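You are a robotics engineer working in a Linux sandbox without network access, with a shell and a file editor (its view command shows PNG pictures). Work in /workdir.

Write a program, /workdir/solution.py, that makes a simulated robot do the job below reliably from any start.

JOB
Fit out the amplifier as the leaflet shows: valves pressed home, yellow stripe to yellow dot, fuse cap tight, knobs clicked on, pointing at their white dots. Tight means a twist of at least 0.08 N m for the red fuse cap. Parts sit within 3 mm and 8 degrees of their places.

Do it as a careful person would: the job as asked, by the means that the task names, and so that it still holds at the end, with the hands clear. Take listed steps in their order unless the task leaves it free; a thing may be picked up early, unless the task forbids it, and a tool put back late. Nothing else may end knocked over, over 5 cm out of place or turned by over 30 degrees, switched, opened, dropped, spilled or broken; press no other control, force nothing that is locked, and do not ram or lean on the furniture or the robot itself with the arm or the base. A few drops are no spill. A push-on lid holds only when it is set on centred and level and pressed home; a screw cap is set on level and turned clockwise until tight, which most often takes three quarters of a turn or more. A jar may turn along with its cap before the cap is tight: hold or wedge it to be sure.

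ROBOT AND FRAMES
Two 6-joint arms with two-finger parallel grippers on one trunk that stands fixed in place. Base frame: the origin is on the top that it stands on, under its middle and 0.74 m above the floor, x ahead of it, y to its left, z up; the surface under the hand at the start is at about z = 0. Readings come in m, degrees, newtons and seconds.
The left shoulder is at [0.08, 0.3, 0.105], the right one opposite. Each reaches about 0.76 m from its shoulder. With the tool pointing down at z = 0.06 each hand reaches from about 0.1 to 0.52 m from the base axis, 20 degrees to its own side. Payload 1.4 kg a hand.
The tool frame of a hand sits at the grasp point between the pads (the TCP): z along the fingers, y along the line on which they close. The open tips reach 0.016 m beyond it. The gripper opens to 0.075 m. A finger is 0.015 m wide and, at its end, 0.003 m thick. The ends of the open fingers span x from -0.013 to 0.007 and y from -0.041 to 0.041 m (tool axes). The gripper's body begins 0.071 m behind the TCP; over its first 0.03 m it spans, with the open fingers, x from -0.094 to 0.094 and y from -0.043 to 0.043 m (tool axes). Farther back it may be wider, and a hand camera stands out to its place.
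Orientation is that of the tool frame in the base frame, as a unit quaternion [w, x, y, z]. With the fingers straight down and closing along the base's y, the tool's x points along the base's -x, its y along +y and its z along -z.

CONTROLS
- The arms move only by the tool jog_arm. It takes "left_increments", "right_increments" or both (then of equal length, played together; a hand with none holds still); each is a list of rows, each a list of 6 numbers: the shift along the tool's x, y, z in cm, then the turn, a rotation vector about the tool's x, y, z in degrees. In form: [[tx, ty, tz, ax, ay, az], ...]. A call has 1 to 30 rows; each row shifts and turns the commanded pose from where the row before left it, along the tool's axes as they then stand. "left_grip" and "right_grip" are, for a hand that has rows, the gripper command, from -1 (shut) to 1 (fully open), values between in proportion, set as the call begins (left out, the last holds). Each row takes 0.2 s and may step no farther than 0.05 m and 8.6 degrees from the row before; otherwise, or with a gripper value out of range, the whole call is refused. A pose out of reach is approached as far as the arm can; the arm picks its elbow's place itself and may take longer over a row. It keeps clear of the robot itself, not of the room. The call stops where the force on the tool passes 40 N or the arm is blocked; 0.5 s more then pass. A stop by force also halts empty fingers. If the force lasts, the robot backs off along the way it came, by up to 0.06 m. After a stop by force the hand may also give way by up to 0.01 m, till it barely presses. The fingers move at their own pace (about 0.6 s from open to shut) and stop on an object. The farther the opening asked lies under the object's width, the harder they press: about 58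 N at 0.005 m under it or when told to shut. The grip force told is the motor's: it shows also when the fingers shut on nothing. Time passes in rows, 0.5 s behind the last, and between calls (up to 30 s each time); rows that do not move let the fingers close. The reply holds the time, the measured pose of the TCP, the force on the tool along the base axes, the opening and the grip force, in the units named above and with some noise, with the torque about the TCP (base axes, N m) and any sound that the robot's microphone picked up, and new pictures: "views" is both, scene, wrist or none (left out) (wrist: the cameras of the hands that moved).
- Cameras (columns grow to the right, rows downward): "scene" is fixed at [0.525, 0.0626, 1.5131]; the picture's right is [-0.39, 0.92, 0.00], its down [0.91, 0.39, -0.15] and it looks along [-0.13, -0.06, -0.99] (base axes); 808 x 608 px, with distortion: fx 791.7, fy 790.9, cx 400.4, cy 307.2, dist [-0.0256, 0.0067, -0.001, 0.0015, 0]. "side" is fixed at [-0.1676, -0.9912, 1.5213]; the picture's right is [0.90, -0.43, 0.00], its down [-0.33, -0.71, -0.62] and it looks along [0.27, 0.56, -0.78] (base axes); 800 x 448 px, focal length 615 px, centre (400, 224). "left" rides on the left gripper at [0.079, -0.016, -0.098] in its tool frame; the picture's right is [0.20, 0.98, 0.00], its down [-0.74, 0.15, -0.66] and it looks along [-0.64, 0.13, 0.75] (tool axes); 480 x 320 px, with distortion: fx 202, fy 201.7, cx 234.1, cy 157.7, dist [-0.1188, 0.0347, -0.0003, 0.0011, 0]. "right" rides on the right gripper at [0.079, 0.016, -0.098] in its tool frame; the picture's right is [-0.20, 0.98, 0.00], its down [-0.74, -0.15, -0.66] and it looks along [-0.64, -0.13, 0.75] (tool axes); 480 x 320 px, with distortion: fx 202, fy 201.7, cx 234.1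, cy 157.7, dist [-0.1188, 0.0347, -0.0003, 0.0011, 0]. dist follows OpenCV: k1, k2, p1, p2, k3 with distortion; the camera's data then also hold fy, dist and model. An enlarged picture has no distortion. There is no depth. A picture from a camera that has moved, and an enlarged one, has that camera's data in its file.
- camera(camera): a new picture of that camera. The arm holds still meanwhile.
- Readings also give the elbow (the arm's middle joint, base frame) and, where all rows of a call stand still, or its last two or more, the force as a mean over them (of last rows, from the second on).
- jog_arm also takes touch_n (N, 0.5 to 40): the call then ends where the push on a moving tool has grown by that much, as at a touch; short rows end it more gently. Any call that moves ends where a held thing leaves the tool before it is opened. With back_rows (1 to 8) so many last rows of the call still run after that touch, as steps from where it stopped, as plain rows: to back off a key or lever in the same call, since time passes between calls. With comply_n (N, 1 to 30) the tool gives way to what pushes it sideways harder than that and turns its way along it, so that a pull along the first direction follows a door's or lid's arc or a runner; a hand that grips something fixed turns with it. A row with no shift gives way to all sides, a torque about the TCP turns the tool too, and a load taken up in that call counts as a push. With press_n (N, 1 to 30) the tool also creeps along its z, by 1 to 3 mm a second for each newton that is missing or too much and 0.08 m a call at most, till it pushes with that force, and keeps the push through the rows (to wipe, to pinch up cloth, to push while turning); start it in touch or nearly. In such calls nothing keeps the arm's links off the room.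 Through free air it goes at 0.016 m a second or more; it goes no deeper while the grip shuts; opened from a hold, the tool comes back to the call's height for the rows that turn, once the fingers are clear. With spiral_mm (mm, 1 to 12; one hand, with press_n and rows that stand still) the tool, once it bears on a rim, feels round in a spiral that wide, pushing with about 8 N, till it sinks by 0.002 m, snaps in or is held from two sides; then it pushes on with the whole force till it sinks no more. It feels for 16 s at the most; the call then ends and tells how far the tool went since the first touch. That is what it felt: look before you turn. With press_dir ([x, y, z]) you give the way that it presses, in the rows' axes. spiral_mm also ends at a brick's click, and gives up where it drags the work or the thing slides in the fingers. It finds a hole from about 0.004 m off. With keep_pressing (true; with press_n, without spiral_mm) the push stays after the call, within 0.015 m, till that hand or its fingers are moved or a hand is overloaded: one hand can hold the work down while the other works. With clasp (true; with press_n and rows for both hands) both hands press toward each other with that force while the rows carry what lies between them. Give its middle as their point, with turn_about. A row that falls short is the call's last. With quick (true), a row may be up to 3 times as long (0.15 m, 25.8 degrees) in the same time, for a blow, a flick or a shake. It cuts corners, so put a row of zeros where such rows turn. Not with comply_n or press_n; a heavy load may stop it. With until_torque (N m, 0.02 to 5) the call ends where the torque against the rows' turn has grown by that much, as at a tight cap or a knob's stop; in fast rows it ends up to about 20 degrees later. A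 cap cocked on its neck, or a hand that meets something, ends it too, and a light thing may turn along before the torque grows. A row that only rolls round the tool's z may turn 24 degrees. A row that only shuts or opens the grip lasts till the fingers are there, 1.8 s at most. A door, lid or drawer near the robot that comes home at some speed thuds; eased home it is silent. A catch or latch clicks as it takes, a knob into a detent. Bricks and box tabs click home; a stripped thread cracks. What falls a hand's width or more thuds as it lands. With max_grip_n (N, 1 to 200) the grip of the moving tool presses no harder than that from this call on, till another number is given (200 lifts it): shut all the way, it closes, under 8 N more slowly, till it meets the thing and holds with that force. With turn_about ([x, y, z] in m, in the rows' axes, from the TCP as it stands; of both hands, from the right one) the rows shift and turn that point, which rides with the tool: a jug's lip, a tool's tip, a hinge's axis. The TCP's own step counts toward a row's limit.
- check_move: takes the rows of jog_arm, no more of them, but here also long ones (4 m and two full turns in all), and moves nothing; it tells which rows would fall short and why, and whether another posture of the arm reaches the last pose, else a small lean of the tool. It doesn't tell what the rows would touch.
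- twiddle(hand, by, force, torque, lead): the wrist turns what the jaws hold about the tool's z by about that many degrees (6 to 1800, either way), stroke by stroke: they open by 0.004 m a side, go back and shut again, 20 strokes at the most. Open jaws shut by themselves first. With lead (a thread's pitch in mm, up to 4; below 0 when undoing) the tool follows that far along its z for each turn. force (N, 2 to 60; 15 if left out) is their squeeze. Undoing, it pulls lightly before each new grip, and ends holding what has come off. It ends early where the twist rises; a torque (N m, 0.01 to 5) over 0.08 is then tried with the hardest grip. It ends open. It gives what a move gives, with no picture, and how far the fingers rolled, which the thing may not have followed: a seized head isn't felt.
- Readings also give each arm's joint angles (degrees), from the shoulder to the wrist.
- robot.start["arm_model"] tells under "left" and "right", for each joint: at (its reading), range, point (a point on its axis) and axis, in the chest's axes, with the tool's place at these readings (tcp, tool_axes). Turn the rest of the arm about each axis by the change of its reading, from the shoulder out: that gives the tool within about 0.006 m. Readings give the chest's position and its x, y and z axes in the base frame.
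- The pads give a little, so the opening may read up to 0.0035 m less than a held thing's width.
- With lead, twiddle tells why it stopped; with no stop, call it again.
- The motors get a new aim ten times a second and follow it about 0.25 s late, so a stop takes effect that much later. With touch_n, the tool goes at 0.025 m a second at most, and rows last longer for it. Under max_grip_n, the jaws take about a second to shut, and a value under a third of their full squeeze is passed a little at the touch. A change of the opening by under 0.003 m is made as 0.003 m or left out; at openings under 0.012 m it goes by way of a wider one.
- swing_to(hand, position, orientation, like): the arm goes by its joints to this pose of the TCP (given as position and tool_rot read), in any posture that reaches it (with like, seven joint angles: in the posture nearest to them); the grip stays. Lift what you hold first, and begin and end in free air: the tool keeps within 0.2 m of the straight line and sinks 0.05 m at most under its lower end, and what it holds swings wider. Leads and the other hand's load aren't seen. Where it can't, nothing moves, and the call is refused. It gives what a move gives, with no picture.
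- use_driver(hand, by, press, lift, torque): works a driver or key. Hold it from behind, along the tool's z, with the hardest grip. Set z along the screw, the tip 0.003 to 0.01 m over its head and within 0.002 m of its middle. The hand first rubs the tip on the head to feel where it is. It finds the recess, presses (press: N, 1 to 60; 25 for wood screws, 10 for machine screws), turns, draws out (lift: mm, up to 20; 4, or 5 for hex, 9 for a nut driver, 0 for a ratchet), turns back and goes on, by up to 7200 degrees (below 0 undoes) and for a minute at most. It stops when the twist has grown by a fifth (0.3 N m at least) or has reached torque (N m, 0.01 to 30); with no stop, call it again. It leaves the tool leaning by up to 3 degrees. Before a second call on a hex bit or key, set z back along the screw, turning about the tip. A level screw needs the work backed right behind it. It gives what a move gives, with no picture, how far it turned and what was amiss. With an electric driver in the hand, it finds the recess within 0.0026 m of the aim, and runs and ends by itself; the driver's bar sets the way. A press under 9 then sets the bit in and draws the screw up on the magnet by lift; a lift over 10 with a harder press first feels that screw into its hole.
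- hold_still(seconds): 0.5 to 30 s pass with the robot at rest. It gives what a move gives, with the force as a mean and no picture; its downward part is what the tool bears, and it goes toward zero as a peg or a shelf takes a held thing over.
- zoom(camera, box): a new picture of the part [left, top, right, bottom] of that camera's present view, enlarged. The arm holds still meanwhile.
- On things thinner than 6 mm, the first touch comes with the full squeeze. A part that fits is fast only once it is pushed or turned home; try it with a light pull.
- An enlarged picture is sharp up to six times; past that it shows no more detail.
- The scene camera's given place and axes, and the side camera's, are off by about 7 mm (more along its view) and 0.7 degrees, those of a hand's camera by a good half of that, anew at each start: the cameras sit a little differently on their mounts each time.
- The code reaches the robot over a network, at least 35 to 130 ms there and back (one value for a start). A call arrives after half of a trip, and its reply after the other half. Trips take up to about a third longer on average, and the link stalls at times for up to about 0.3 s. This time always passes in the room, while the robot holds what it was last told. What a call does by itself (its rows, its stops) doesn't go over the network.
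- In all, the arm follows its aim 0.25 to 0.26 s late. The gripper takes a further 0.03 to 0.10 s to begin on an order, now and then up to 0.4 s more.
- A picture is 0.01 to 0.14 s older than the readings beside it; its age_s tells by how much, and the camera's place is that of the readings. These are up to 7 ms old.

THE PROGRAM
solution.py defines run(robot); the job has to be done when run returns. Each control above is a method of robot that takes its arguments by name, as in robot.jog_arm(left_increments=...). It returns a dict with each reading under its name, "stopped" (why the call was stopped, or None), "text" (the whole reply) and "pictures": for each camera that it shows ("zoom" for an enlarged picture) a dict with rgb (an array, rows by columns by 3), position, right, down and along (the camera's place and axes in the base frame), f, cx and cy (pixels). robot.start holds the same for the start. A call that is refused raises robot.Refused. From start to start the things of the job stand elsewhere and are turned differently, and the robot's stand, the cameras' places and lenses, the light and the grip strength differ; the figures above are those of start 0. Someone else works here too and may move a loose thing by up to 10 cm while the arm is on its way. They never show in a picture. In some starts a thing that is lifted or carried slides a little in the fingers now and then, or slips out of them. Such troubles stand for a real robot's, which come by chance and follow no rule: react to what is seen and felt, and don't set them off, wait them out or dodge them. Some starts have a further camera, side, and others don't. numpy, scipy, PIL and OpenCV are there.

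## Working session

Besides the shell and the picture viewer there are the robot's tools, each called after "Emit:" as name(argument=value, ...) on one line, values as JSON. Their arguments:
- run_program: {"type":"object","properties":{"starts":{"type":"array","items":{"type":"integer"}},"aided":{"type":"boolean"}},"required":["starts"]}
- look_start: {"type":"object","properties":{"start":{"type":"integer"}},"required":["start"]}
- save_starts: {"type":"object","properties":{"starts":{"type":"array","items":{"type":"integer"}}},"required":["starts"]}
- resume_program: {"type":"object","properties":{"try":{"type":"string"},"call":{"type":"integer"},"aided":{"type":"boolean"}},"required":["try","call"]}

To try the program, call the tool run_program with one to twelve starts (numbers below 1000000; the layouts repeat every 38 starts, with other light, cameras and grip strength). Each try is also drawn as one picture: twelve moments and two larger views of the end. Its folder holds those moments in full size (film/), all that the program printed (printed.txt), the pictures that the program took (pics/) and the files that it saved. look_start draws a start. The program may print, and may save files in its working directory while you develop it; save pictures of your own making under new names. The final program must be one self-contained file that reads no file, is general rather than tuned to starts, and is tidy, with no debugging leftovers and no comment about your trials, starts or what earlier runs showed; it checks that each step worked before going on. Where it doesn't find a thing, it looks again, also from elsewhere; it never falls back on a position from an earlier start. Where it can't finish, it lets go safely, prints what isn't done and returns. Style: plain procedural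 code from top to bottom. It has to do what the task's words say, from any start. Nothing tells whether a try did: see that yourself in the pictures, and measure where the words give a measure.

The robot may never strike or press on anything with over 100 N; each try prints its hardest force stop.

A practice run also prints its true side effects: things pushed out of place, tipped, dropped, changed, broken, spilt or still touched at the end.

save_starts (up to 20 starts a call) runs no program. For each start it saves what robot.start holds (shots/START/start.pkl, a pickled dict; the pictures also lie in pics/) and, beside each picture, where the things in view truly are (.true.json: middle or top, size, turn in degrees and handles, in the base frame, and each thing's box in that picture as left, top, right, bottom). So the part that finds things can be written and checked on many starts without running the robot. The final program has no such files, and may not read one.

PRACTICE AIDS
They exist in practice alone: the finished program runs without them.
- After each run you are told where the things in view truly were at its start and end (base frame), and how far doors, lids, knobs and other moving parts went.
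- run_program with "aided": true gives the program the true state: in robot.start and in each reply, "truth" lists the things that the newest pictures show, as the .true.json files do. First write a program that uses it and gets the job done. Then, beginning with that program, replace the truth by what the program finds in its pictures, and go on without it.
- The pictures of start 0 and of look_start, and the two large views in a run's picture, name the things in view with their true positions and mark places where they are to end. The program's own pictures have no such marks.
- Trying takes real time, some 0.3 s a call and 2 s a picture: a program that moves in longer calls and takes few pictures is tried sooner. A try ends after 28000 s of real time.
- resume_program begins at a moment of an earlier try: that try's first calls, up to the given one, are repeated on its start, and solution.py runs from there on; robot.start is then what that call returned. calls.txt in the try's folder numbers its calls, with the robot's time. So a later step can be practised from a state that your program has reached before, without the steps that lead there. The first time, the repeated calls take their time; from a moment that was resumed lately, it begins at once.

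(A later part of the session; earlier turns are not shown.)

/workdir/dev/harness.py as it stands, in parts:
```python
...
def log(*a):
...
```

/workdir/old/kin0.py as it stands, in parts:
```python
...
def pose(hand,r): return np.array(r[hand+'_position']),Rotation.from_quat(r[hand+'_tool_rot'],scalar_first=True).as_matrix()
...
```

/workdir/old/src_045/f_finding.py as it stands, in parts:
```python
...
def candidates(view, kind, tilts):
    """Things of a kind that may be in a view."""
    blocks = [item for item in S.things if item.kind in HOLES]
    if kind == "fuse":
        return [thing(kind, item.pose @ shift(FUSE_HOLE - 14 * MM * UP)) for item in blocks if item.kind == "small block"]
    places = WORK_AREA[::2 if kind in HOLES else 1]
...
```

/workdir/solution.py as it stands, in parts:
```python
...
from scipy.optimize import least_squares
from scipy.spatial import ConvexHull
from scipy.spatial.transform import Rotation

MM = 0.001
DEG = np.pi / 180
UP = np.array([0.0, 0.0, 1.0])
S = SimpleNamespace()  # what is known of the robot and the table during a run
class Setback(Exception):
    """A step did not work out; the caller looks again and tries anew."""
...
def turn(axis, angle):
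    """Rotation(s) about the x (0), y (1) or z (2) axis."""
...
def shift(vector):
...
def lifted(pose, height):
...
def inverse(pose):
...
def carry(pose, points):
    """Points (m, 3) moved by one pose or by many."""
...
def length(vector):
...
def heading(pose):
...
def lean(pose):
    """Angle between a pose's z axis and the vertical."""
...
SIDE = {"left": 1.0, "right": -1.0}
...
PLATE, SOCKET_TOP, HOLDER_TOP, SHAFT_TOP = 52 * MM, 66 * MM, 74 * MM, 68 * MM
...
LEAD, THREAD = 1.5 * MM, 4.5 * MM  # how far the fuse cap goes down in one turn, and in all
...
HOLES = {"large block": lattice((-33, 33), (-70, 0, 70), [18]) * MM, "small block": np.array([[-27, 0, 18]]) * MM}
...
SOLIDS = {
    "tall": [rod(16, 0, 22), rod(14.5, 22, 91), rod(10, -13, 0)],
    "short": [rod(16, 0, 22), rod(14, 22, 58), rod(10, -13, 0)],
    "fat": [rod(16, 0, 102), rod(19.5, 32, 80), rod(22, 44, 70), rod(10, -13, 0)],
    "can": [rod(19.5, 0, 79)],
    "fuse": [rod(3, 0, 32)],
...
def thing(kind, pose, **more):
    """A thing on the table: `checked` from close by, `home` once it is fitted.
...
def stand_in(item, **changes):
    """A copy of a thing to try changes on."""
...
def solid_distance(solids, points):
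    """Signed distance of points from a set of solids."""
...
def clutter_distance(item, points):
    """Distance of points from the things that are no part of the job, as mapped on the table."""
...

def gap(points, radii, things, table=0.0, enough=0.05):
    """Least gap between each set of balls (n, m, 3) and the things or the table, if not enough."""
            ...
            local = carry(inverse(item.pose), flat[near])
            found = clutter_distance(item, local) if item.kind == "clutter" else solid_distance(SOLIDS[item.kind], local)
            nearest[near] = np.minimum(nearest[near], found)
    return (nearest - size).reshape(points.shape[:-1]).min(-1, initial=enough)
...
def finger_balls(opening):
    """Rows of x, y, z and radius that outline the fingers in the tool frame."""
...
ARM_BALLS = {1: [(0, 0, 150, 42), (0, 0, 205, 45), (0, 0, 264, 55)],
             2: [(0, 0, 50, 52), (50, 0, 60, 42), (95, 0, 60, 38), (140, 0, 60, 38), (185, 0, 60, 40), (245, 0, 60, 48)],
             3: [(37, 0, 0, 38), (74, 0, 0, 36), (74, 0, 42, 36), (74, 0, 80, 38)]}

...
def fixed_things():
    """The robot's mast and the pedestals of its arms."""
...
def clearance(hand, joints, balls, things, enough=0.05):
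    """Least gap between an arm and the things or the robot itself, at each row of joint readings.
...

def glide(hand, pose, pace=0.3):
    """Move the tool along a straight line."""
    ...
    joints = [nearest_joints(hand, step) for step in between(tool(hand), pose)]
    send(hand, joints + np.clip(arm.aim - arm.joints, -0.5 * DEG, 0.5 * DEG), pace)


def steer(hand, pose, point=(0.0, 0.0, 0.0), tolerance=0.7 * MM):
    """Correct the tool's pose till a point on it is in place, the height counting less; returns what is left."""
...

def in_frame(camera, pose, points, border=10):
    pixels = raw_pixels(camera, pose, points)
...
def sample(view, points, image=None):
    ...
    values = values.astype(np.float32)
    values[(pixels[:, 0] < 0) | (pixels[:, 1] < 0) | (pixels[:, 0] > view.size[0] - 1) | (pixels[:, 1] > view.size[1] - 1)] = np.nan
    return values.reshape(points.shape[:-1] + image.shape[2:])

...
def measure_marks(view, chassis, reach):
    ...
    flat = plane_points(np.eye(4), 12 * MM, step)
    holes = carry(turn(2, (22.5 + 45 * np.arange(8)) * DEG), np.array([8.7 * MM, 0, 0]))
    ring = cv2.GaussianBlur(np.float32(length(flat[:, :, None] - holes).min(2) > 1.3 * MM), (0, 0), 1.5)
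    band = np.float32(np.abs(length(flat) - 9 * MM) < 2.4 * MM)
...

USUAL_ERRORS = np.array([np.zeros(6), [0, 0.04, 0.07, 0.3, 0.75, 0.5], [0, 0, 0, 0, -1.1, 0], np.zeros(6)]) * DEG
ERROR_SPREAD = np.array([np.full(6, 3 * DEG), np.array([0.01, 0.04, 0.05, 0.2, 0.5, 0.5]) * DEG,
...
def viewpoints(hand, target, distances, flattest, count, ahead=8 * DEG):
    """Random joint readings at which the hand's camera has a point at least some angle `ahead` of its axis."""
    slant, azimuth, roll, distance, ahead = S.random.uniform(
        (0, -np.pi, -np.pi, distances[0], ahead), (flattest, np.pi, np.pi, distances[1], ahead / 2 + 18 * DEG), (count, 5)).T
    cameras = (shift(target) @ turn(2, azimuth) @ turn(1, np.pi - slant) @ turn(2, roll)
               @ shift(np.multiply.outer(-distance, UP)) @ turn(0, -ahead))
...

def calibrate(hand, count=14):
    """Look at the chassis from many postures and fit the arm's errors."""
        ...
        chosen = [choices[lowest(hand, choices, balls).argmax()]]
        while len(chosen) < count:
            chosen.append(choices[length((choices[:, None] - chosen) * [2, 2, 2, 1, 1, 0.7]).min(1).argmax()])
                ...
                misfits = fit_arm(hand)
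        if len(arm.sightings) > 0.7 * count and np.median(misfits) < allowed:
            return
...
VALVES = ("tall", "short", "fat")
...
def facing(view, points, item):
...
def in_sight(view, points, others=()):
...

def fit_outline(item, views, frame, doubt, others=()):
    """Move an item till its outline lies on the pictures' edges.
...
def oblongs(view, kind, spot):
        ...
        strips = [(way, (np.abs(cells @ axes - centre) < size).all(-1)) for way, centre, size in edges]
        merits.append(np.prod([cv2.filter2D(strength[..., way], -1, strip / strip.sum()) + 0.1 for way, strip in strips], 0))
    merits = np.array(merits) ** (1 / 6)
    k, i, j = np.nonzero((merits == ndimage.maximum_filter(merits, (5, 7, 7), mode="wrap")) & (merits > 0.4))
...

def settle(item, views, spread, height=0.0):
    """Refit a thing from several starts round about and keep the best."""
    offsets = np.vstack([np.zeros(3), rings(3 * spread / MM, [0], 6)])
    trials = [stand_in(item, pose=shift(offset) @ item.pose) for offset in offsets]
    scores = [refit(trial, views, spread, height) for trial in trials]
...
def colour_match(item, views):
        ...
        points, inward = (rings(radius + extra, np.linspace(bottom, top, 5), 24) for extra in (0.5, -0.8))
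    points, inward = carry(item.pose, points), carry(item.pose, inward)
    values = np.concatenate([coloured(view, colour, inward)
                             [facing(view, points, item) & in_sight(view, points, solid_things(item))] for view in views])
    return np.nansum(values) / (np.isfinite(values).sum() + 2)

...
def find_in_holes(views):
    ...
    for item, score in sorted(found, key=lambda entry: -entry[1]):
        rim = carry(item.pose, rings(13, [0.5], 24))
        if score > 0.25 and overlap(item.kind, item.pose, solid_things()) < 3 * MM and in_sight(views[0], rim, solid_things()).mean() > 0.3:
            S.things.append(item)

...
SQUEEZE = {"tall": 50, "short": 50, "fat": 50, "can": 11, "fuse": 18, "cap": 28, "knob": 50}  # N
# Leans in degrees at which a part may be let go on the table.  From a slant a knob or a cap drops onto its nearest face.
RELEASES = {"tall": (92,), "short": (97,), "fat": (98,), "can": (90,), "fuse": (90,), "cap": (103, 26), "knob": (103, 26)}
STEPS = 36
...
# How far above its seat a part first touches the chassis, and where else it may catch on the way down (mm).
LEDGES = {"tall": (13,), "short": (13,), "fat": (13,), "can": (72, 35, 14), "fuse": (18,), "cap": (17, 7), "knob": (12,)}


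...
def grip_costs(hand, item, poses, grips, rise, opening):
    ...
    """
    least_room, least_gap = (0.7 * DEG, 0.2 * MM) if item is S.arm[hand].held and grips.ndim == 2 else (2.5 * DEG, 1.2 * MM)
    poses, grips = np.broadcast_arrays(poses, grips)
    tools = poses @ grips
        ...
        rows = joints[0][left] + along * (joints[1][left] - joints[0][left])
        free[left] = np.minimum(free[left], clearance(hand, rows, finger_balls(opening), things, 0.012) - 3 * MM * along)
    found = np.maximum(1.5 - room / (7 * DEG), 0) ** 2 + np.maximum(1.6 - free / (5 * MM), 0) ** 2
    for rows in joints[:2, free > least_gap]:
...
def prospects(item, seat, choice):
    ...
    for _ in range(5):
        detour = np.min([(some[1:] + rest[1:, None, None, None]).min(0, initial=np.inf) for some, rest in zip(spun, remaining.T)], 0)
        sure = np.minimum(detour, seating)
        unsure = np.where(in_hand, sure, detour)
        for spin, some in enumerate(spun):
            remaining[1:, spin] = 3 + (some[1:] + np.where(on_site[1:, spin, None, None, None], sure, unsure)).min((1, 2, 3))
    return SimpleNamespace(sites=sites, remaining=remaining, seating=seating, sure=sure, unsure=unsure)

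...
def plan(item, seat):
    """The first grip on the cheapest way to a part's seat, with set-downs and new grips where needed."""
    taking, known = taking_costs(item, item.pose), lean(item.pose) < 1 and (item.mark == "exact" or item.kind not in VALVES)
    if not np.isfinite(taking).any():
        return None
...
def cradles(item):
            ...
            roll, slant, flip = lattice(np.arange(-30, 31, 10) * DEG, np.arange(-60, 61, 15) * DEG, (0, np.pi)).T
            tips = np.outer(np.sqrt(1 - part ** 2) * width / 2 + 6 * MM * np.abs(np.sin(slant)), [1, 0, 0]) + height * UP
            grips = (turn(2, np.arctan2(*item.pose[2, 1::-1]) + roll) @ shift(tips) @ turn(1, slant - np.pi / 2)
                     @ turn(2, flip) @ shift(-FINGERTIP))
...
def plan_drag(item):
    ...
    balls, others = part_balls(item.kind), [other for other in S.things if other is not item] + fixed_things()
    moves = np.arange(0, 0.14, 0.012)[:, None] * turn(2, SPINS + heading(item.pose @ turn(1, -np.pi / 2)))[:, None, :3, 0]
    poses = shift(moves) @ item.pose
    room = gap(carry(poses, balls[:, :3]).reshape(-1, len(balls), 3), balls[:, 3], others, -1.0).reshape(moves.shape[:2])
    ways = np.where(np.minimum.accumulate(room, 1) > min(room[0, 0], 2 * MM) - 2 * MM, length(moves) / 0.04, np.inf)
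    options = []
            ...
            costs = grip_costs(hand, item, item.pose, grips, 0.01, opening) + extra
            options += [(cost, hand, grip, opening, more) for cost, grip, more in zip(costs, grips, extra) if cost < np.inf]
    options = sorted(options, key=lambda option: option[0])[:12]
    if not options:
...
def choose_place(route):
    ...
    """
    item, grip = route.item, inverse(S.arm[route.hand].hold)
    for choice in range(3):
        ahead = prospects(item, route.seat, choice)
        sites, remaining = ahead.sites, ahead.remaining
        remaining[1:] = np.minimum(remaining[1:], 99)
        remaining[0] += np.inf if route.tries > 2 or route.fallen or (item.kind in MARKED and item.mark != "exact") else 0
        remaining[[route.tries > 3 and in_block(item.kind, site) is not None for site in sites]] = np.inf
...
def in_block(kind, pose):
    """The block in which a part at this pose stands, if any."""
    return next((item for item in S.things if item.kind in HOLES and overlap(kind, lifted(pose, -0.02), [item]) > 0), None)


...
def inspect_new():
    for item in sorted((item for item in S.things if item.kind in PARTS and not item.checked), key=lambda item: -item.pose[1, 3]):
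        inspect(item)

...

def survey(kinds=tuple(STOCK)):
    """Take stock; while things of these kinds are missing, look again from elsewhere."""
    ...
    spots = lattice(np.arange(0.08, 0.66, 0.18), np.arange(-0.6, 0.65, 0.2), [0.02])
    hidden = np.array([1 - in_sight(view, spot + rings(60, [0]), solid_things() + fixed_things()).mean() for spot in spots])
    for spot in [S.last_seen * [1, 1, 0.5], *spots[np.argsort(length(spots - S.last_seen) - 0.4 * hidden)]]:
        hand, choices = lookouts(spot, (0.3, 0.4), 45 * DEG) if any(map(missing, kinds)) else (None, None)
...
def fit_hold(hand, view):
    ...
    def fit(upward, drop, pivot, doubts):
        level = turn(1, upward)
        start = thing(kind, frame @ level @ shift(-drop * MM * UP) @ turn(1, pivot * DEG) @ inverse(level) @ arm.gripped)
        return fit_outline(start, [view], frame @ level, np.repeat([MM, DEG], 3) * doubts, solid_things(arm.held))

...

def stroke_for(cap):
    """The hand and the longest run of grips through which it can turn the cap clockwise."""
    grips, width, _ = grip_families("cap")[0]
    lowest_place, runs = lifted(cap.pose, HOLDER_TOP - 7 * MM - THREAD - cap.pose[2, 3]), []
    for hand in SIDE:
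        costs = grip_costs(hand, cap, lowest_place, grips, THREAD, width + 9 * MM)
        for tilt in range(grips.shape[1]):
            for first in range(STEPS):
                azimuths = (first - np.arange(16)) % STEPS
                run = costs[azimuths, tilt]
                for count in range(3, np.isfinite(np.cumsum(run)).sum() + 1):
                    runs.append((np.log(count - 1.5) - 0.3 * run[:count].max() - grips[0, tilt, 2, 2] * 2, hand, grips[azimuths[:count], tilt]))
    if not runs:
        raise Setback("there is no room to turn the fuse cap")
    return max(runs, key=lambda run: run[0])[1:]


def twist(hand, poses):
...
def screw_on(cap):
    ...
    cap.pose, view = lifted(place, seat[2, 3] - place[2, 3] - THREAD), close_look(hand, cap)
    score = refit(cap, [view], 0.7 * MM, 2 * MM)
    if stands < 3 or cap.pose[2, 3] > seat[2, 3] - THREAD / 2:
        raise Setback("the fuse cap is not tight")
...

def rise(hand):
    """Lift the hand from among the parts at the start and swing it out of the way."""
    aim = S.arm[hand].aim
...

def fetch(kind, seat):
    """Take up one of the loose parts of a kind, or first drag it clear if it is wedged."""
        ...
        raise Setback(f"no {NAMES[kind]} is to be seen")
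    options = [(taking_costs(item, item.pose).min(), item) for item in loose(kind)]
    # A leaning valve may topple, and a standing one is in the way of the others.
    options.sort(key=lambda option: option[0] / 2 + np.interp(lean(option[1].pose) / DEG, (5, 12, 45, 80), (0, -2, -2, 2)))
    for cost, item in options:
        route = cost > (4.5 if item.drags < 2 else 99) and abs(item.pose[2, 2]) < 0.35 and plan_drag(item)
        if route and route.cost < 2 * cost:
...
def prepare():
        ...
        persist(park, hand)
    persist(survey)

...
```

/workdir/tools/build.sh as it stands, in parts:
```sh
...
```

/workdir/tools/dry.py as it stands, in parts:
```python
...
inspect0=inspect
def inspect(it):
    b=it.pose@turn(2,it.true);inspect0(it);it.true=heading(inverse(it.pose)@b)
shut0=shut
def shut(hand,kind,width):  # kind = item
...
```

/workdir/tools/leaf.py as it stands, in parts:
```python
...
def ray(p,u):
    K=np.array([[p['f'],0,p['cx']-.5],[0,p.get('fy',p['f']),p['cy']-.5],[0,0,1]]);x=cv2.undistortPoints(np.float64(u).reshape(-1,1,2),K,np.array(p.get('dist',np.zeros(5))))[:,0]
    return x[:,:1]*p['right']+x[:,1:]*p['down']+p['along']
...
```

```bash
cd /workdir; cat > /tmp/e4.py <<'EOF'
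exec(open('/workdir/tools/ed.py').read())
sub('from scipy.spatial import ConvexHull\n','')
redef('upright','')
sub('''    holes = carry(turn(2, (22.5''','''    pins = carry(turn(2, (22.5''')
sub('''length(flat[:, :, None] - holes)''','''length(flat[:, :, None] - pins)''')
sub('''def rise(hand):''','''def stand_clear(hand):''');sub('''        rise(hand)
''','''        stand_clear(hand)
''')
sub('''    offsets = np.vstack([np.zeros(3), rings(3 * spread / MM, [0], 6)])
    trials = [stand_in(item, pose=shift(offset) @ item.pose) for offset in offsets]''','''    steps = np.vstack([np.zeros(3), rings(3 * spread / MM, [0], 6)])
    trials = [stand_in(item, pose=shift(step) @ item.pose) for step in steps]''')
redef('stroke_for','''
def stroke_for(cap):
    """The hand and the longest run of grips through which it can turn the cap clockwise."""
    grips, width, _ = grip_families("cap")[0]
    lowest_place, strokes = lifted(cap.pose, HOLDER_TOP - 7 * MM - THREAD - cap.pose[2, 3]), []
    for hand in SIDE:
        costs = grip_costs(hand, cap, lowest_place, grips, THREAD, width + 9 * MM)
        for tilt, first in np.ndindex(grips.shape[1], STEPS):
            azimuths = (first - np.arange(16)) % STEPS
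            along = costs[azimuths, tilt]
            for count in range(3, np.isfinite(np.cumsum(along)).sum() + 1):
                merit = np.log(count - 1.5) - 0.3 * along[:count].max() - 2 * grips[0, tilt, 2, 2]
                strokes.append((merit, hand, grips[azimuths[:count], tilt]))
    if not strokes:
        raise Setback("there is no room to turn the fuse cap")
    return max(strokes, key=lambda stroke: stroke[0])[1:]
''')
sub('def gap(points, radii, things, table=0.0, enough=0.05):','def gap(points, radii, things, table, enough=0.05):')
sub('def glide(hand, pose, pace=0.3):','def glide(hand, pose):');sub('0.5 * DEG), pace)','0.5 * DEG), 0.3)')
sub('def steer(hand, pose, point=(0.0, 0.0, 0.0), ','def steer(hand, pose, point, ')
sub('def in_frame(camera, pose, points, border=10):','def in_frame(camera, pose, points, border):')
sub('def calibrate(hand, count=14):','def calibrate(hand):');sub('while len(chosen) < count:','while len(chosen) < POSTURES:');sub('> 0.7 * count and','> 0.7 * POSTURES and')
sub('USUAL_ERRORS = np.array(','POSTURES = 14  # of each arm, in which it looks at the chassis\nUSUAL_ERRORS = np.array(')
sub('def fit_outline(item, views, frame, doubt, others=()):','def fit_outline(item, views, frame, doubt, others):')
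sub('def settle(item, views, spread, height=0.0):','def settle(item, views, spread, height):')
sub('def survey(kinds=tuple(STOCK)):','def survey(kinds):');sub('persist(survey)','persist(survey, STOCK)')
sub('''    score = refit(cap, [view], 0.7 * MM, 2 * MM)
    log('screwed', round(score, 2), ''','''    refit(cap, [view], 0.7 * MM, 2 * MM)
    log('screwed', ''')
# long lines
sub('''            found = clutter_distance(item, local) if item.kind == "clutter" else solid_distance(SOLIDS[item.kind], local)
''','''            found = (clutter_distance(item, local) if item.kind == "clutter"
                     else solid_distance(SOLIDS[item.kind], local))
''')
sub('''(140, 0, 60, 38), (185, 0, 60, 40), (245, 0, 60, 48)],''','''(140, 0, 60, 38), (185, 0, 60, 40),
                 (245, 0, 60, 48)],''')
sub('''    values[(pixels[:, 0] < 0) | (pixels[:, 1] < 0) | (pixels[:, 0] > view.size[0] - 1) | (pixels[:, 1] > view.size[1] - 1)] = np.nan
''','''    column, row = pixels.T
    values[(column < 0) | (row < 0) | (column > view.size[0] - 1) | (row > view.size[1] - 1)] = np.nan
''')
sub('''    slant, azimuth, roll, distance, ahead = S.random.uniform(
        (0, -np.pi, -np.pi, distances[0], ahead), (flattest, np.pi, np.pi, distances[1], ahead / 2 + 18 * DEG), (count, 5)).T
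''','''    least, most = (0, -np.pi, -np.pi, distances[0], ahead), (flattest, np.pi, np.pi, distances[1], ahead / 2 + 18 * DEG)
    slant, azimuth, roll, distance, ahead = S.random.uniform(least, most, (count, 5)).T
''')
sub('''        merits.append(np.prod([cv2.filter2D(strength[..., way], -1, strip / strip.sum()) + 0.1 for way, strip in strips], 0))
''','''        backing = [cv2.filter2D(strength[..., way], -1, strip / strip.sum()) + 0.1 for way, strip in strips]
        merits.append(np.prod(backing, 0))
''')
sub('''    points, inward = carry(item.pose, points), carry(item.pose, inward)
    values = np.concatenate([coloured(view, colour, inward)
                             [facing(view, points, item) & in_sight(view, points, solid_things(item))] for view in views])
''','''    points, inward, others = carry(item.pose, points), carry(item.pose, inward), solid_things(item)
    values = np.concatenate([coloured(view, colour, inward)[facing(view, points, item) & in_sight(view, points, others)]
                             for view in views])
''')
sub('''        rim = carry(item.pose, rings(13, [0.5], 24))
        if score > 0.25 and overlap(item.kind, item.pose, solid_things()) < 3 * MM and in_sight(views[0], rim, solid_things()).mean() > 0.3:
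''','''        seen = in_sight(views[0], carry(item.pose, rings(13, [0.5], 24)), solid_things())
        if score > 0.25 and overlap(item.kind, item.pose, solid_things()) < 3 * MM and seen.mean() > 0.3:
''')
sub('''# Leans in degrees at which a part may be let go on the table.  From a slant a knob or a cap drops onto its nearest face.
RELEASES = {"tall": (92,), "short": (97,), "fat": (98,), "can": (90,), "fuse": (90,), "cap": (103, 26), "knob": (103, 26)}''',
'''# Leans in degrees at which a part may be let go on the table.  From a slant a knob or a cap settles on a face.
RELEASES = {"tall": (92,), "short": (97,), "fat": (98,), "can": (90,), "fuse": (90,),
            "cap": (103, 26), "knob": (103, 26)}''')
sub('''"fuse": (18,), "cap": (17, 7), "knob": (12,)}''','''"fuse": (18,),
          "cap": (17, 7), "knob": (12,)}''')
sub('''    least_room, least_gap = (0.7 * DEG, 0.2 * MM) if item is S.arm[hand].held and grips.ndim == 2 else (2.5 * DEG, 1.2 * MM)
''','''    actual = item is S.arm[hand].held and grips.ndim == 2
    least_room, least_gap = (0.7 * DEG, 0.2 * MM) if actual else (2.5 * DEG, 1.2 * MM)
''')
sub('''        free[left] = np.minimum(free[left], clearance(hand, rows, finger_balls(opening), things, 0.012) - 3 * MM * along)
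''','''        gaps = clearance(hand, rows, finger_balls(opening), things, 0.012)
        free[left] = np.minimum(free[left], gaps - 3 * MM * along)
''')
sub('''        detour = np.min([(some[1:] + rest[1:, None, None, None]).min(0, initial=np.inf) for some, rest in zip(spun, remaining.T)], 0)
''','''        detour = np.min([(some[1:] + rest[1:, None, None, None]).min(0, initial=np.inf)
                         for some, rest in zip(spun, remaining.T)], 0)
''')
sub('''            remaining[1:, spin] = 3 + (some[1:] + np.where(on_site[1:, spin, None, None, None], sure, unsure)).min((1, 2, 3))
''','''            onward = np.where(on_site[1:, spin, None, None, None], sure, unsure)
            remaining[1:, spin] = 3 + (some[1:] + onward).min((1, 2, 3))
''')
sub('''    taking, known = taking_costs(item, item.pose), lean(item.pose) < 1 and (item.mark == "exact" or item.kind not in VALVES)
''','''    taking = taking_costs(item, item.pose)
    known = lean(item.pose) < 1 and (item.mark == "exact" or item.kind not in VALVES)
''')
sub('''            tips = np.outer(np.sqrt(1 - part ** 2) * width / 2 + 6 * MM * np.abs(np.sin(slant)), [1, 0, 0]) + height * UP
''','''            outward = np.sqrt(1 - part ** 2) * width / 2 + 6 * MM * np.abs(np.sin(slant))
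            tips = np.outer(outward, [1, 0, 0]) + height * UP
''')
sub('''    moves = np.arange(0, 0.14, 0.012)[:, None] * turn(2, SPINS + heading(item.pose @ turn(1, -np.pi / 2)))[:, None, :3, 0]
    poses = shift(moves) @ item.pose
    room = gap(carry(poses, balls[:, :3]).reshape(-1, len(balls), 3), balls[:, 3], others, -1.0).reshape(moves.shape[:2])
''','''    directions = turn(2, SPINS + heading(item.pose @ turn(1, -np.pi / 2)))[:, None, :3, 0]
    moves = np.arange(0, 0.14, 0.012)[:, None] * directions
    poses = shift(moves) @ item.pose
    room = gap(carry(poses, balls[:, :3]), balls[:, 3], others, -1.0)
''')
sub('''            options += [(cost, hand, grip, opening, more) for cost, grip, more in zip(costs, grips, extra) if cost < np.inf]
''','''            options += [(costs[k], hand, grips[k], opening, extra[k]) for k in np.flatnonzero(costs < np.inf)]
''')
sub('''    item, grip = route.item, inverse(S.arm[route.hand].hold)
''','''    item, grip = route.item, inverse(S.arm[route.hand].hold)
    unready = route.tries > 2 or route.fallen or (item.kind in MARKED and item.mark != "exact")
''')
sub('''np.inf if route.tries > 2 or route.fallen or (item.kind in MARKED and item.mark != "exact") else 0''','''np.inf if unready else 0''')
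sub('''    return next((item for item in S.things if item.kind in HOLES and overlap(kind, lifted(pose, -0.02), [item]) > 0), None)
''','''    blocks = [item for item in S.things if item.kind in HOLES]
    return next((block for block in blocks if overlap(kind, lifted(pose, -0.02), [block]) > 0), None)
''')
sub('''    for item in sorted((item for item in S.things if item.kind in PARTS and not item.checked), key=lambda item: -item.pose[1, 3]):
''','''    new = [item for item in S.things if item.kind in PARTS and not item.checked]
    for item in sorted(new, key=lambda item: -item.pose[1, 3]):
''')
sub('''    hidden = np.array([1 - in_sight(view, spot + rings(60, [0]), solid_things() + fixed_things()).mean() for spot in spots])
''','''    things = solid_things() + fixed_things()
    hidden = np.array([1 - in_sight(view, spot + rings(60, [0]), things).mean() for spot in spots])
''')
sub('''        start = thing(kind, frame @ level @ shift(-drop * MM * UP) @ turn(1, pivot * DEG) @ inverse(level) @ arm.gripped)
''','''        slide = level @ shift(-drop * MM * UP) @ turn(1, pivot * DEG) @ inverse(level)
        start = thing(kind, frame @ slide @ arm.gripped)
''')
sub('''    options = [(taking_costs(item, item.pose).min(), item) for item in loose(kind)]
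    # A leaning valve may topple, and a standing one is in the way of the others.
    options.sort(key=lambda option: option[0] / 2 + np.interp(lean(option[1].pose) / DEG, (5, 12, 45, 80), (0, -2, -2, 2)))
    for cost, item in options:
''','''    options = [(taking_costs(item, item.pose).min(), item) for item in loose(kind)]
    for cost, item in sorted(options, key=lambda option: option[0] / 2 - urgency(option[1])):
''')
sub('''def fetch(kind, seat):''','''def urgency(item):
    """A leaning valve may topple, and a standing one is in the way of those that lie."""
    return np.interp(lean(item.pose) / DEG, (5, 12, 45, 80), (0, 2, 2, -2))


def fetch(kind, seat):''')
EOF
python3 /tmp/e4.py; tools/build.sh; python3 tools/lint.py; sed -n '/^def gap/,/^def finger_back/p' solution.py; grep -n "^def [a-z_]*(.*):$" -A1 solution.py | grep -v '"""' | grep -B1 -E "^[0-9]+-" | grep def | sed 's/.*def //' | tr '\n' ' '
```

```text
2506 solution.py
unused ['run']
default never overridden circle y
attrs never read set()
def gap(points, radii, things, table, enough=0.05):
    """Least gap between each set of balls (n, m, 3) and the things or the table, if not enough."""
    flat, size = points.reshape(-1, 3), np.broadcast_to(radii, points.shape[:-1]).ravel()
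    low, high = np.ascontiguousarray(flat.T) - size - enough, np.ascontiguousarray(flat.T) + size + enough
    least, most, nearest = low.min(1, initial=9), high.max(1, initial=-9), flat[:, 2] - table
    for item in things:
        hull = corners(item)
        start, end = hull.min(0), hull.max(0)
        if (start < most).all() and (end > least).all():
            near = np.flatnonzero((low[2] < end[2]) & (low[0] < end[0]) & (high[0] > start[0])
                                  & (low[1] < end[1]) & (high[1] > start[1]))
            local = carry(inverse(item.pose), flat[near])
            found = (clutter_distance(item, local) if item.kind == "clutter"
                     else solid_distance(SOLIDS[item.kind], local))
            nearest[near] = np.minimum(nearest[near], found)
    return (nearest - size).reshape(points.shape[:-1]).min(-1, initial=enough)


def finger_back(z):
shift(vector): lifted(pose, height): inverse(pose): to_vector(pose): length(vector): unit(vector): wrap(angle): heading(pose): shoulder(hand): gravity_torques(hand, joints): tool_at(hand, joints): rod(radius, bottom, top, x=0.0, y=0.0): corners(item): arm_things(hand, joints): read_pose(reply, hand): take_in(reply): tool(hand): set_jaws(hand, opening, force=200): obstacles(hand, *spared): parked(hand, swing=125): park(hand, swing=125): stated_pose(picture): hand_camera(hand, joints, errors=None): camera_pose(camera): picture_size(camera): in_frame(camera, pose, points, border): as_view(camera, picture): project(view, points, pose=None): middle(item): circle(z, radius, weight, x=0.0, y=0.0): block_edges(kind): dome_edge(eye, z, radius, rise, weight): round_edges(kind, eye): rings(radius, heights, count=12): solid_things(*spared): tipped(pose): holes(): missing(kind): reversed_pose(kind, pose):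 nearer_first(point): close_look(hand, item): forget(item): inspect_new(): held_pose(hand): pick_up(route): offset(hand, pose): relax(hand): report(news): set_up(robot): 2346-    S.robot, S.things, S.shunned, S.ghosts, S.random = robot, [], [], [], np.random.default_rng(0) loose(kind): fitted(kind, seat): run(robot): 
```

```bash
cd /workdir; export OMP_NUM_THREADS=1 OPENBLAS_NUM_THREADS=1; cat tools/t_block.py | head -30; python3 - <<'EOF'
s=open('/workdir/tools/dry.py').read()
s=s.replace("def inspect(it):\n    b=it.pose@turn(2,it.true);inspect0(it);","def inspect(it,*a):\n    b=it.pose@turn(2,it.true);inspect0(it,*a);")
open('/workdir/tools/dry.py','w').write(s)
EOF
cat > /tmp/b1.py <<'EOF'
exec(open('/workdir/tools/lib.py').read())
import re
for d in ('045_start78','045_start86','045_start77'):
    ck=sorted(glob.glob(f'/workdir/runs/{d}/ck_*.pkl'),key=lambda f:int(re.findall(r'\d+',f)[-1]))[0]
    sc=sorted(glob.glob(f'/workdir/runs/{d}/scan_*.pkl'),key=lambda f:int(re.findall(r'\d+',f)[-1]))[0]
    vars(S).update(pickle.load(open(ck,'rb')));S.strayed=set()
    views,_,things,truth,c=pickle.load(open(sc,'rb'))
    def look(camera,points=None):
        p=np.mean(points,0);v=min(views[1:],key=lambda v:length(v.spot-p));w=SimpleNamespace(**vars(v));return w
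    t=time.time();n=len(S.things)
    find(views,HOLES,.4);find(views,PARTS,.5)
    if any(map(missing,VALVES)):find_in_holes(views)
    find(views,PARTS,.38,odd=True)
    F=S.chassis.pose@inverse(shift([*c['centre'][:2],0])@turn(2,c['yaw']*DEG))
    print(d,[(i.kind,round(i.score,2),round(heading(i.pose)/DEG)) if i.kind in HOLES else (i.kind[:2],round(i.score,2)) for i in S.things[n:]],[k for k in STOCK if missing(k)],round(time.time()-t))
    print('  truth',[(t['name'],round(wrap(heading(F)+t['yaw']*DEG)/DEG)) for t in truth if 'block' in t['name']])
EOF
(timeout 500 python3 tools/dry.py 40 > /tmp/dry.out 2>&1 &) ; timeout 500 python3 /tmp/b1.py 2>&1 | sed 's/np.float64//g'; sleep 100; cat /tmp/dry.out; grep -E "SETBACK|GAVE|Error" /tmp/dry/log.txt | cut -c1-150
```

```text
# block finding on all saved scans: prints scores of the true and the flipped small block
exec(open('/workdir/tools/lib.py').read());exec(open('/workdir/tools/surv.py').read());import re
def scans(pattern):
    for d in sorted(glob.glob('/workdir/runs/'+pattern)):
        cks=sorted(glob.glob(d+'/ck_*.pkl'),key=lambda f:int(re.findall(r'\d+',f)[-1]))
        if len(cks)<2: continue
        later=pickle.load(open(cks[1],'rb'))
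        for f in sorted(glob.glob(d+'/scan_*.pkl'),key=lambda f:int(re.findall(r'\d+',f)[-1])):
            if int(re.findall(r'\d+',f)[-1])>int(re.findall(r'\d+',cks[1])[-1]): break
            vars(S).update(pickle.load(open(cks[0],'rb')));V=pickle.load(open(f,'rb'))[0]
            yield f[14:],V,later['things']
if __name__=='__main__':
  for name,V,things in scans('04[2345]_*'):
    true=[t for t in things if t.kind=='small block']
    if not true: continue
    b=true[0]
    if in_sight(V[0],corners(b)).mean()<.9: continue
    v=offline_closer(V,b) if len(V)>1 else V[0]
    if not in_sight(v,corners(b)).all(): v=V[0]
    hole=HOLES[b.kind]+np.vstack([rings(r,[0]) for r in (3,6,8.5)]);out=[]
    for p in (b.pose,b.pose@turn(2,np.pi)):
        t=thing(b.kind,p);s=refit(t,[v],3*MM);top=np.log(sample(v,carry(t.pose,probes(b.kind,p)[0][1]))+12)
        out+=[s,share(v,'wood',carry(t.pose,hole)),np.nanmean(np.minimum(length(np.log(sample(v,carry(t.pose,hole))+12)-np.nanmedian(top,0)),1))]
    print(name,v.camera,np.array(out))
045_start78 [('small block', (0.75), -86), ('large block', (0.59), 91), ('ca', (0.55)), ('ca', (0.51)), ('kn', (0.65)), ('ta', (0.65)), ('ta', (0.64)), ('kn', (0.64)), ('fa', (0.63)), ('fu', (0.62)), ('sh', (0.59)), ('ta', (0.72)), ('sh', (0.72)), ('ta', (0.7))] ['cap', 'knob'] 20
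  truth []
045_start86 [('large block', (0.79), 102), ('small block', (0.57), -97), ('kn', (0.75)), ('kn', (0.74)), ('ca', (0.59)), ('kn', (0.72)), ('ca', (0.57)), ('sh', (0.68)), ('fa', (0.67)), ('ta', (0.66)), ('ta', (0.65)), ('ta', (0.65)), ('ta', (0.64)), ('fu', (0.63)), ('ca', (0.62)), ('sh', (0.67))] [] 22
  truth [('large valve block', -78)]
045_start77 [('small block', (0.74), -90), ('large block', (0.62), 90), ('kn', (0.75)), ('ca', (0.58)), ('kn', (0.73)), ('ca', (0.57)), ('kn', (0.69)), ('ca', (0.68)), ('fu', (0.68)), ('ta', (0.66)), ('sh', (0.62)), ('ta', (0.61)), ('ta', (0.57)), ('ta', (0.73)), ('fa', (0.61))] ['short'] 21
  truth [('large valve block', -91)]
432 s: no tall valve is to be seen; looking again
py", line 113, in inspect_new
    inspect(item)
    ~~~~~~~^^^^^^
  File "/workdir/tools/dry.py", line 18, in inspect
    b=it.pose@turn(2,it.true);inspect0(it,*a);it.true=heading(inverse(it.pose)@b)
                     ^^^^^^^
AttributeError: 'types.SimpleNamespace' object has no attribute 'true'

robot time 440 calls 205 cpu 49
[258] SETBACK no tall valve is to be seen 
AttributeError: 'types.SimpleNamespace' object has no attribute 'true'
```

```bash
cd /workdir; export OMP_NUM_THREADS=1 OPENBLAS_NUM_THREADS=1; timeout 500 python3 tools/dry.py 38; grep -E "SETBACK|GAVE|Error" /tmp/dry/log.txt | cut -c1-150; grep -c "===" /tmp/dry/log.txt; tools/build.sh; python3 tools/lint.py; grep -nE "log\(|checkpoint|keep_views|# dev|open\(|versus" solution.py | grep -v "np.log(" ; cp -r src old/src_048; cp solution.py old/solution_048.py
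```

```text
433 s: no tall valve is to be seen; looking again
py", line 113, in inspect_new
    inspect(item)
    ~~~~~~~^^^^^^
  File "/workdir/tools/dry.py", line 18, in inspect
    b=it.pose@turn(2,it.true);inspect0(it,*a);it.true=heading(inverse(it.pose)@b)
                     ^^^^^^^
AttributeError: 'types.SimpleNamespace' object has no attribute 'true'

robot time 437 calls 213 cpu 56
[268] SETBACK no tall valve is to be seen 
AttributeError: 'types.SimpleNamespace' object has no attribute 'true'
8
2506 solution.py
unused ['run']
default never overridden circle y
attrs never read set()
```

```bash
cd /workdir; grep -E "===|inspect|SETBACK|shut|seated" /tmp/dry/log.txt | cut -c1-150 | head -50
```

```text
[4] inspect tall 2 [(0.91)] 0.91 rough 0.12  
[8] inspect tall 2 [(0.91)] 0.91 exact 0.51  
[12] inspect tall 2 [(0.91)] 0.91 unseen -0.62  
[14] inspect tall 1 [(0.91), (0.9), (0.9)] 0.91 exact 0.69  
[19] inspect short 2 [(0.91)] 0.91 unseen -0.81  
[24] inspect fat 2 [(0.91)] 0.91 unseen -1.00  
[27] inspect knob 1 [(0.91)] 0.91 exact 1  
[31] inspect knob 1 [(0.91)] 0.91 exact 1  
[33] inspect knob 1 [(0.91)] 0.91 exact 1  
[39] inspect short 2 [(0.9), (0.91), (0.9)] 0.91 unseen -0.55  
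[41] inspect can 1 [(0.91)] 0.91 unseen 0  
[43] inspect fuse 1 [(0.91)] 0.91 unseen 0  
[47] inspect cap 1 [(0.91)] 0.91 unseen 0  
[51] inspect can 1 [(0.91)] 0.91 unseen 0  
[51] === leg tall left cost 0.1 at [36.  28.   6.3] lean 0 exact tilt 10 h 38 open 43 t 118
[62]   shut at 0.00
[83] seated 0.91 [0. 0. 0. 0. 0. 0.] False 
[83] === leg tall left cost 5.4 at [27.6 45.7  1.6] lean 93 exact tilt 67 h 54 open 43 t 169
[91]   shut at 0.00
[103] === leg tall left cost 0.1 at [42.2 28.6  6.3] lean 0 exact tilt 10 h 38 open 43 t 197
[113]   shut at 0.00
[134] seated 0.91 [0. 0. 0. 0. 0. 0.] False 
[134] === leg tall left cost 7.6 at [51.  29.4  1.4] lean 95 unseen tilt 90 h 11 open 46 t 242
[142]   shut at 0.00
[157] inspect tall 2 [(0.91)] 0.91 unseen 0.02  
[157] === leg tall left cost 3.5 at [19.7  8.4  1.7] lean 92 unseen tilt 45 h 38 open 43 t 272
[166]   shut at 0.00
[183] inspect tall 2 [(0.91), (0.9), (0.9)] 0.91 rough 0.13  
[183] === leg tall left cost 0.1 at [42.6 28.6  6.3] lean 0 rough tilt 10 h 38 open 43 t 311
[193]   shut at 0.00
[214] seated 0.91 [0. 0. 0. 0. 0. 0.] False 
[214] === leg tall left cost 4.7 at [43.9 42.2  1.5] lean 89 rough tilt 56 h 55 open 43 t 357
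[223]   shut at 0.00
[237] inspect tall 1 [(0.91), (0.9), (0.9)] 0.91 exact 0.64  
[237] === leg tall left cost 0.1 at [28.3 27.8  6.3] lean 0 exact tilt 10 h 38 open 43 t 388
[247]   shut at 0.00
[268] seated 0.91 [0. 0. 0. 0. 0. 0.] False 
[268] SETBACK no tall valve is to be seen 
    inspect_new()
  File "/workdir/src/h_survey.py", line 113, in inspect_new
    inspect(item)
  File "/workdir/tools/dry.py", line 18, in inspect
    b=it.pose@turn(2,it.true);inspect0(it,*a);it.true=heading(inverse(it.pose)@b)
```

```bash
cd /workdir; export OMP_NUM_THREADS=1 OPENBLAS_NUM_THREADS=1; sed -i 's/^shut0=shut$/shut0=shut;refute=lambda it:0/' tools/dry.py; timeout 550 python3 tools/dry.py 38; grep -E "SETBACK|GAVE|Error" /tmp/dry/log.txt | cut -c1-150; grep -c "===" /tmp/dry/log.txt; cmp solution.py old/solution_048.py
```

```text
robot time 1237 calls 671 cpu 99
22
```

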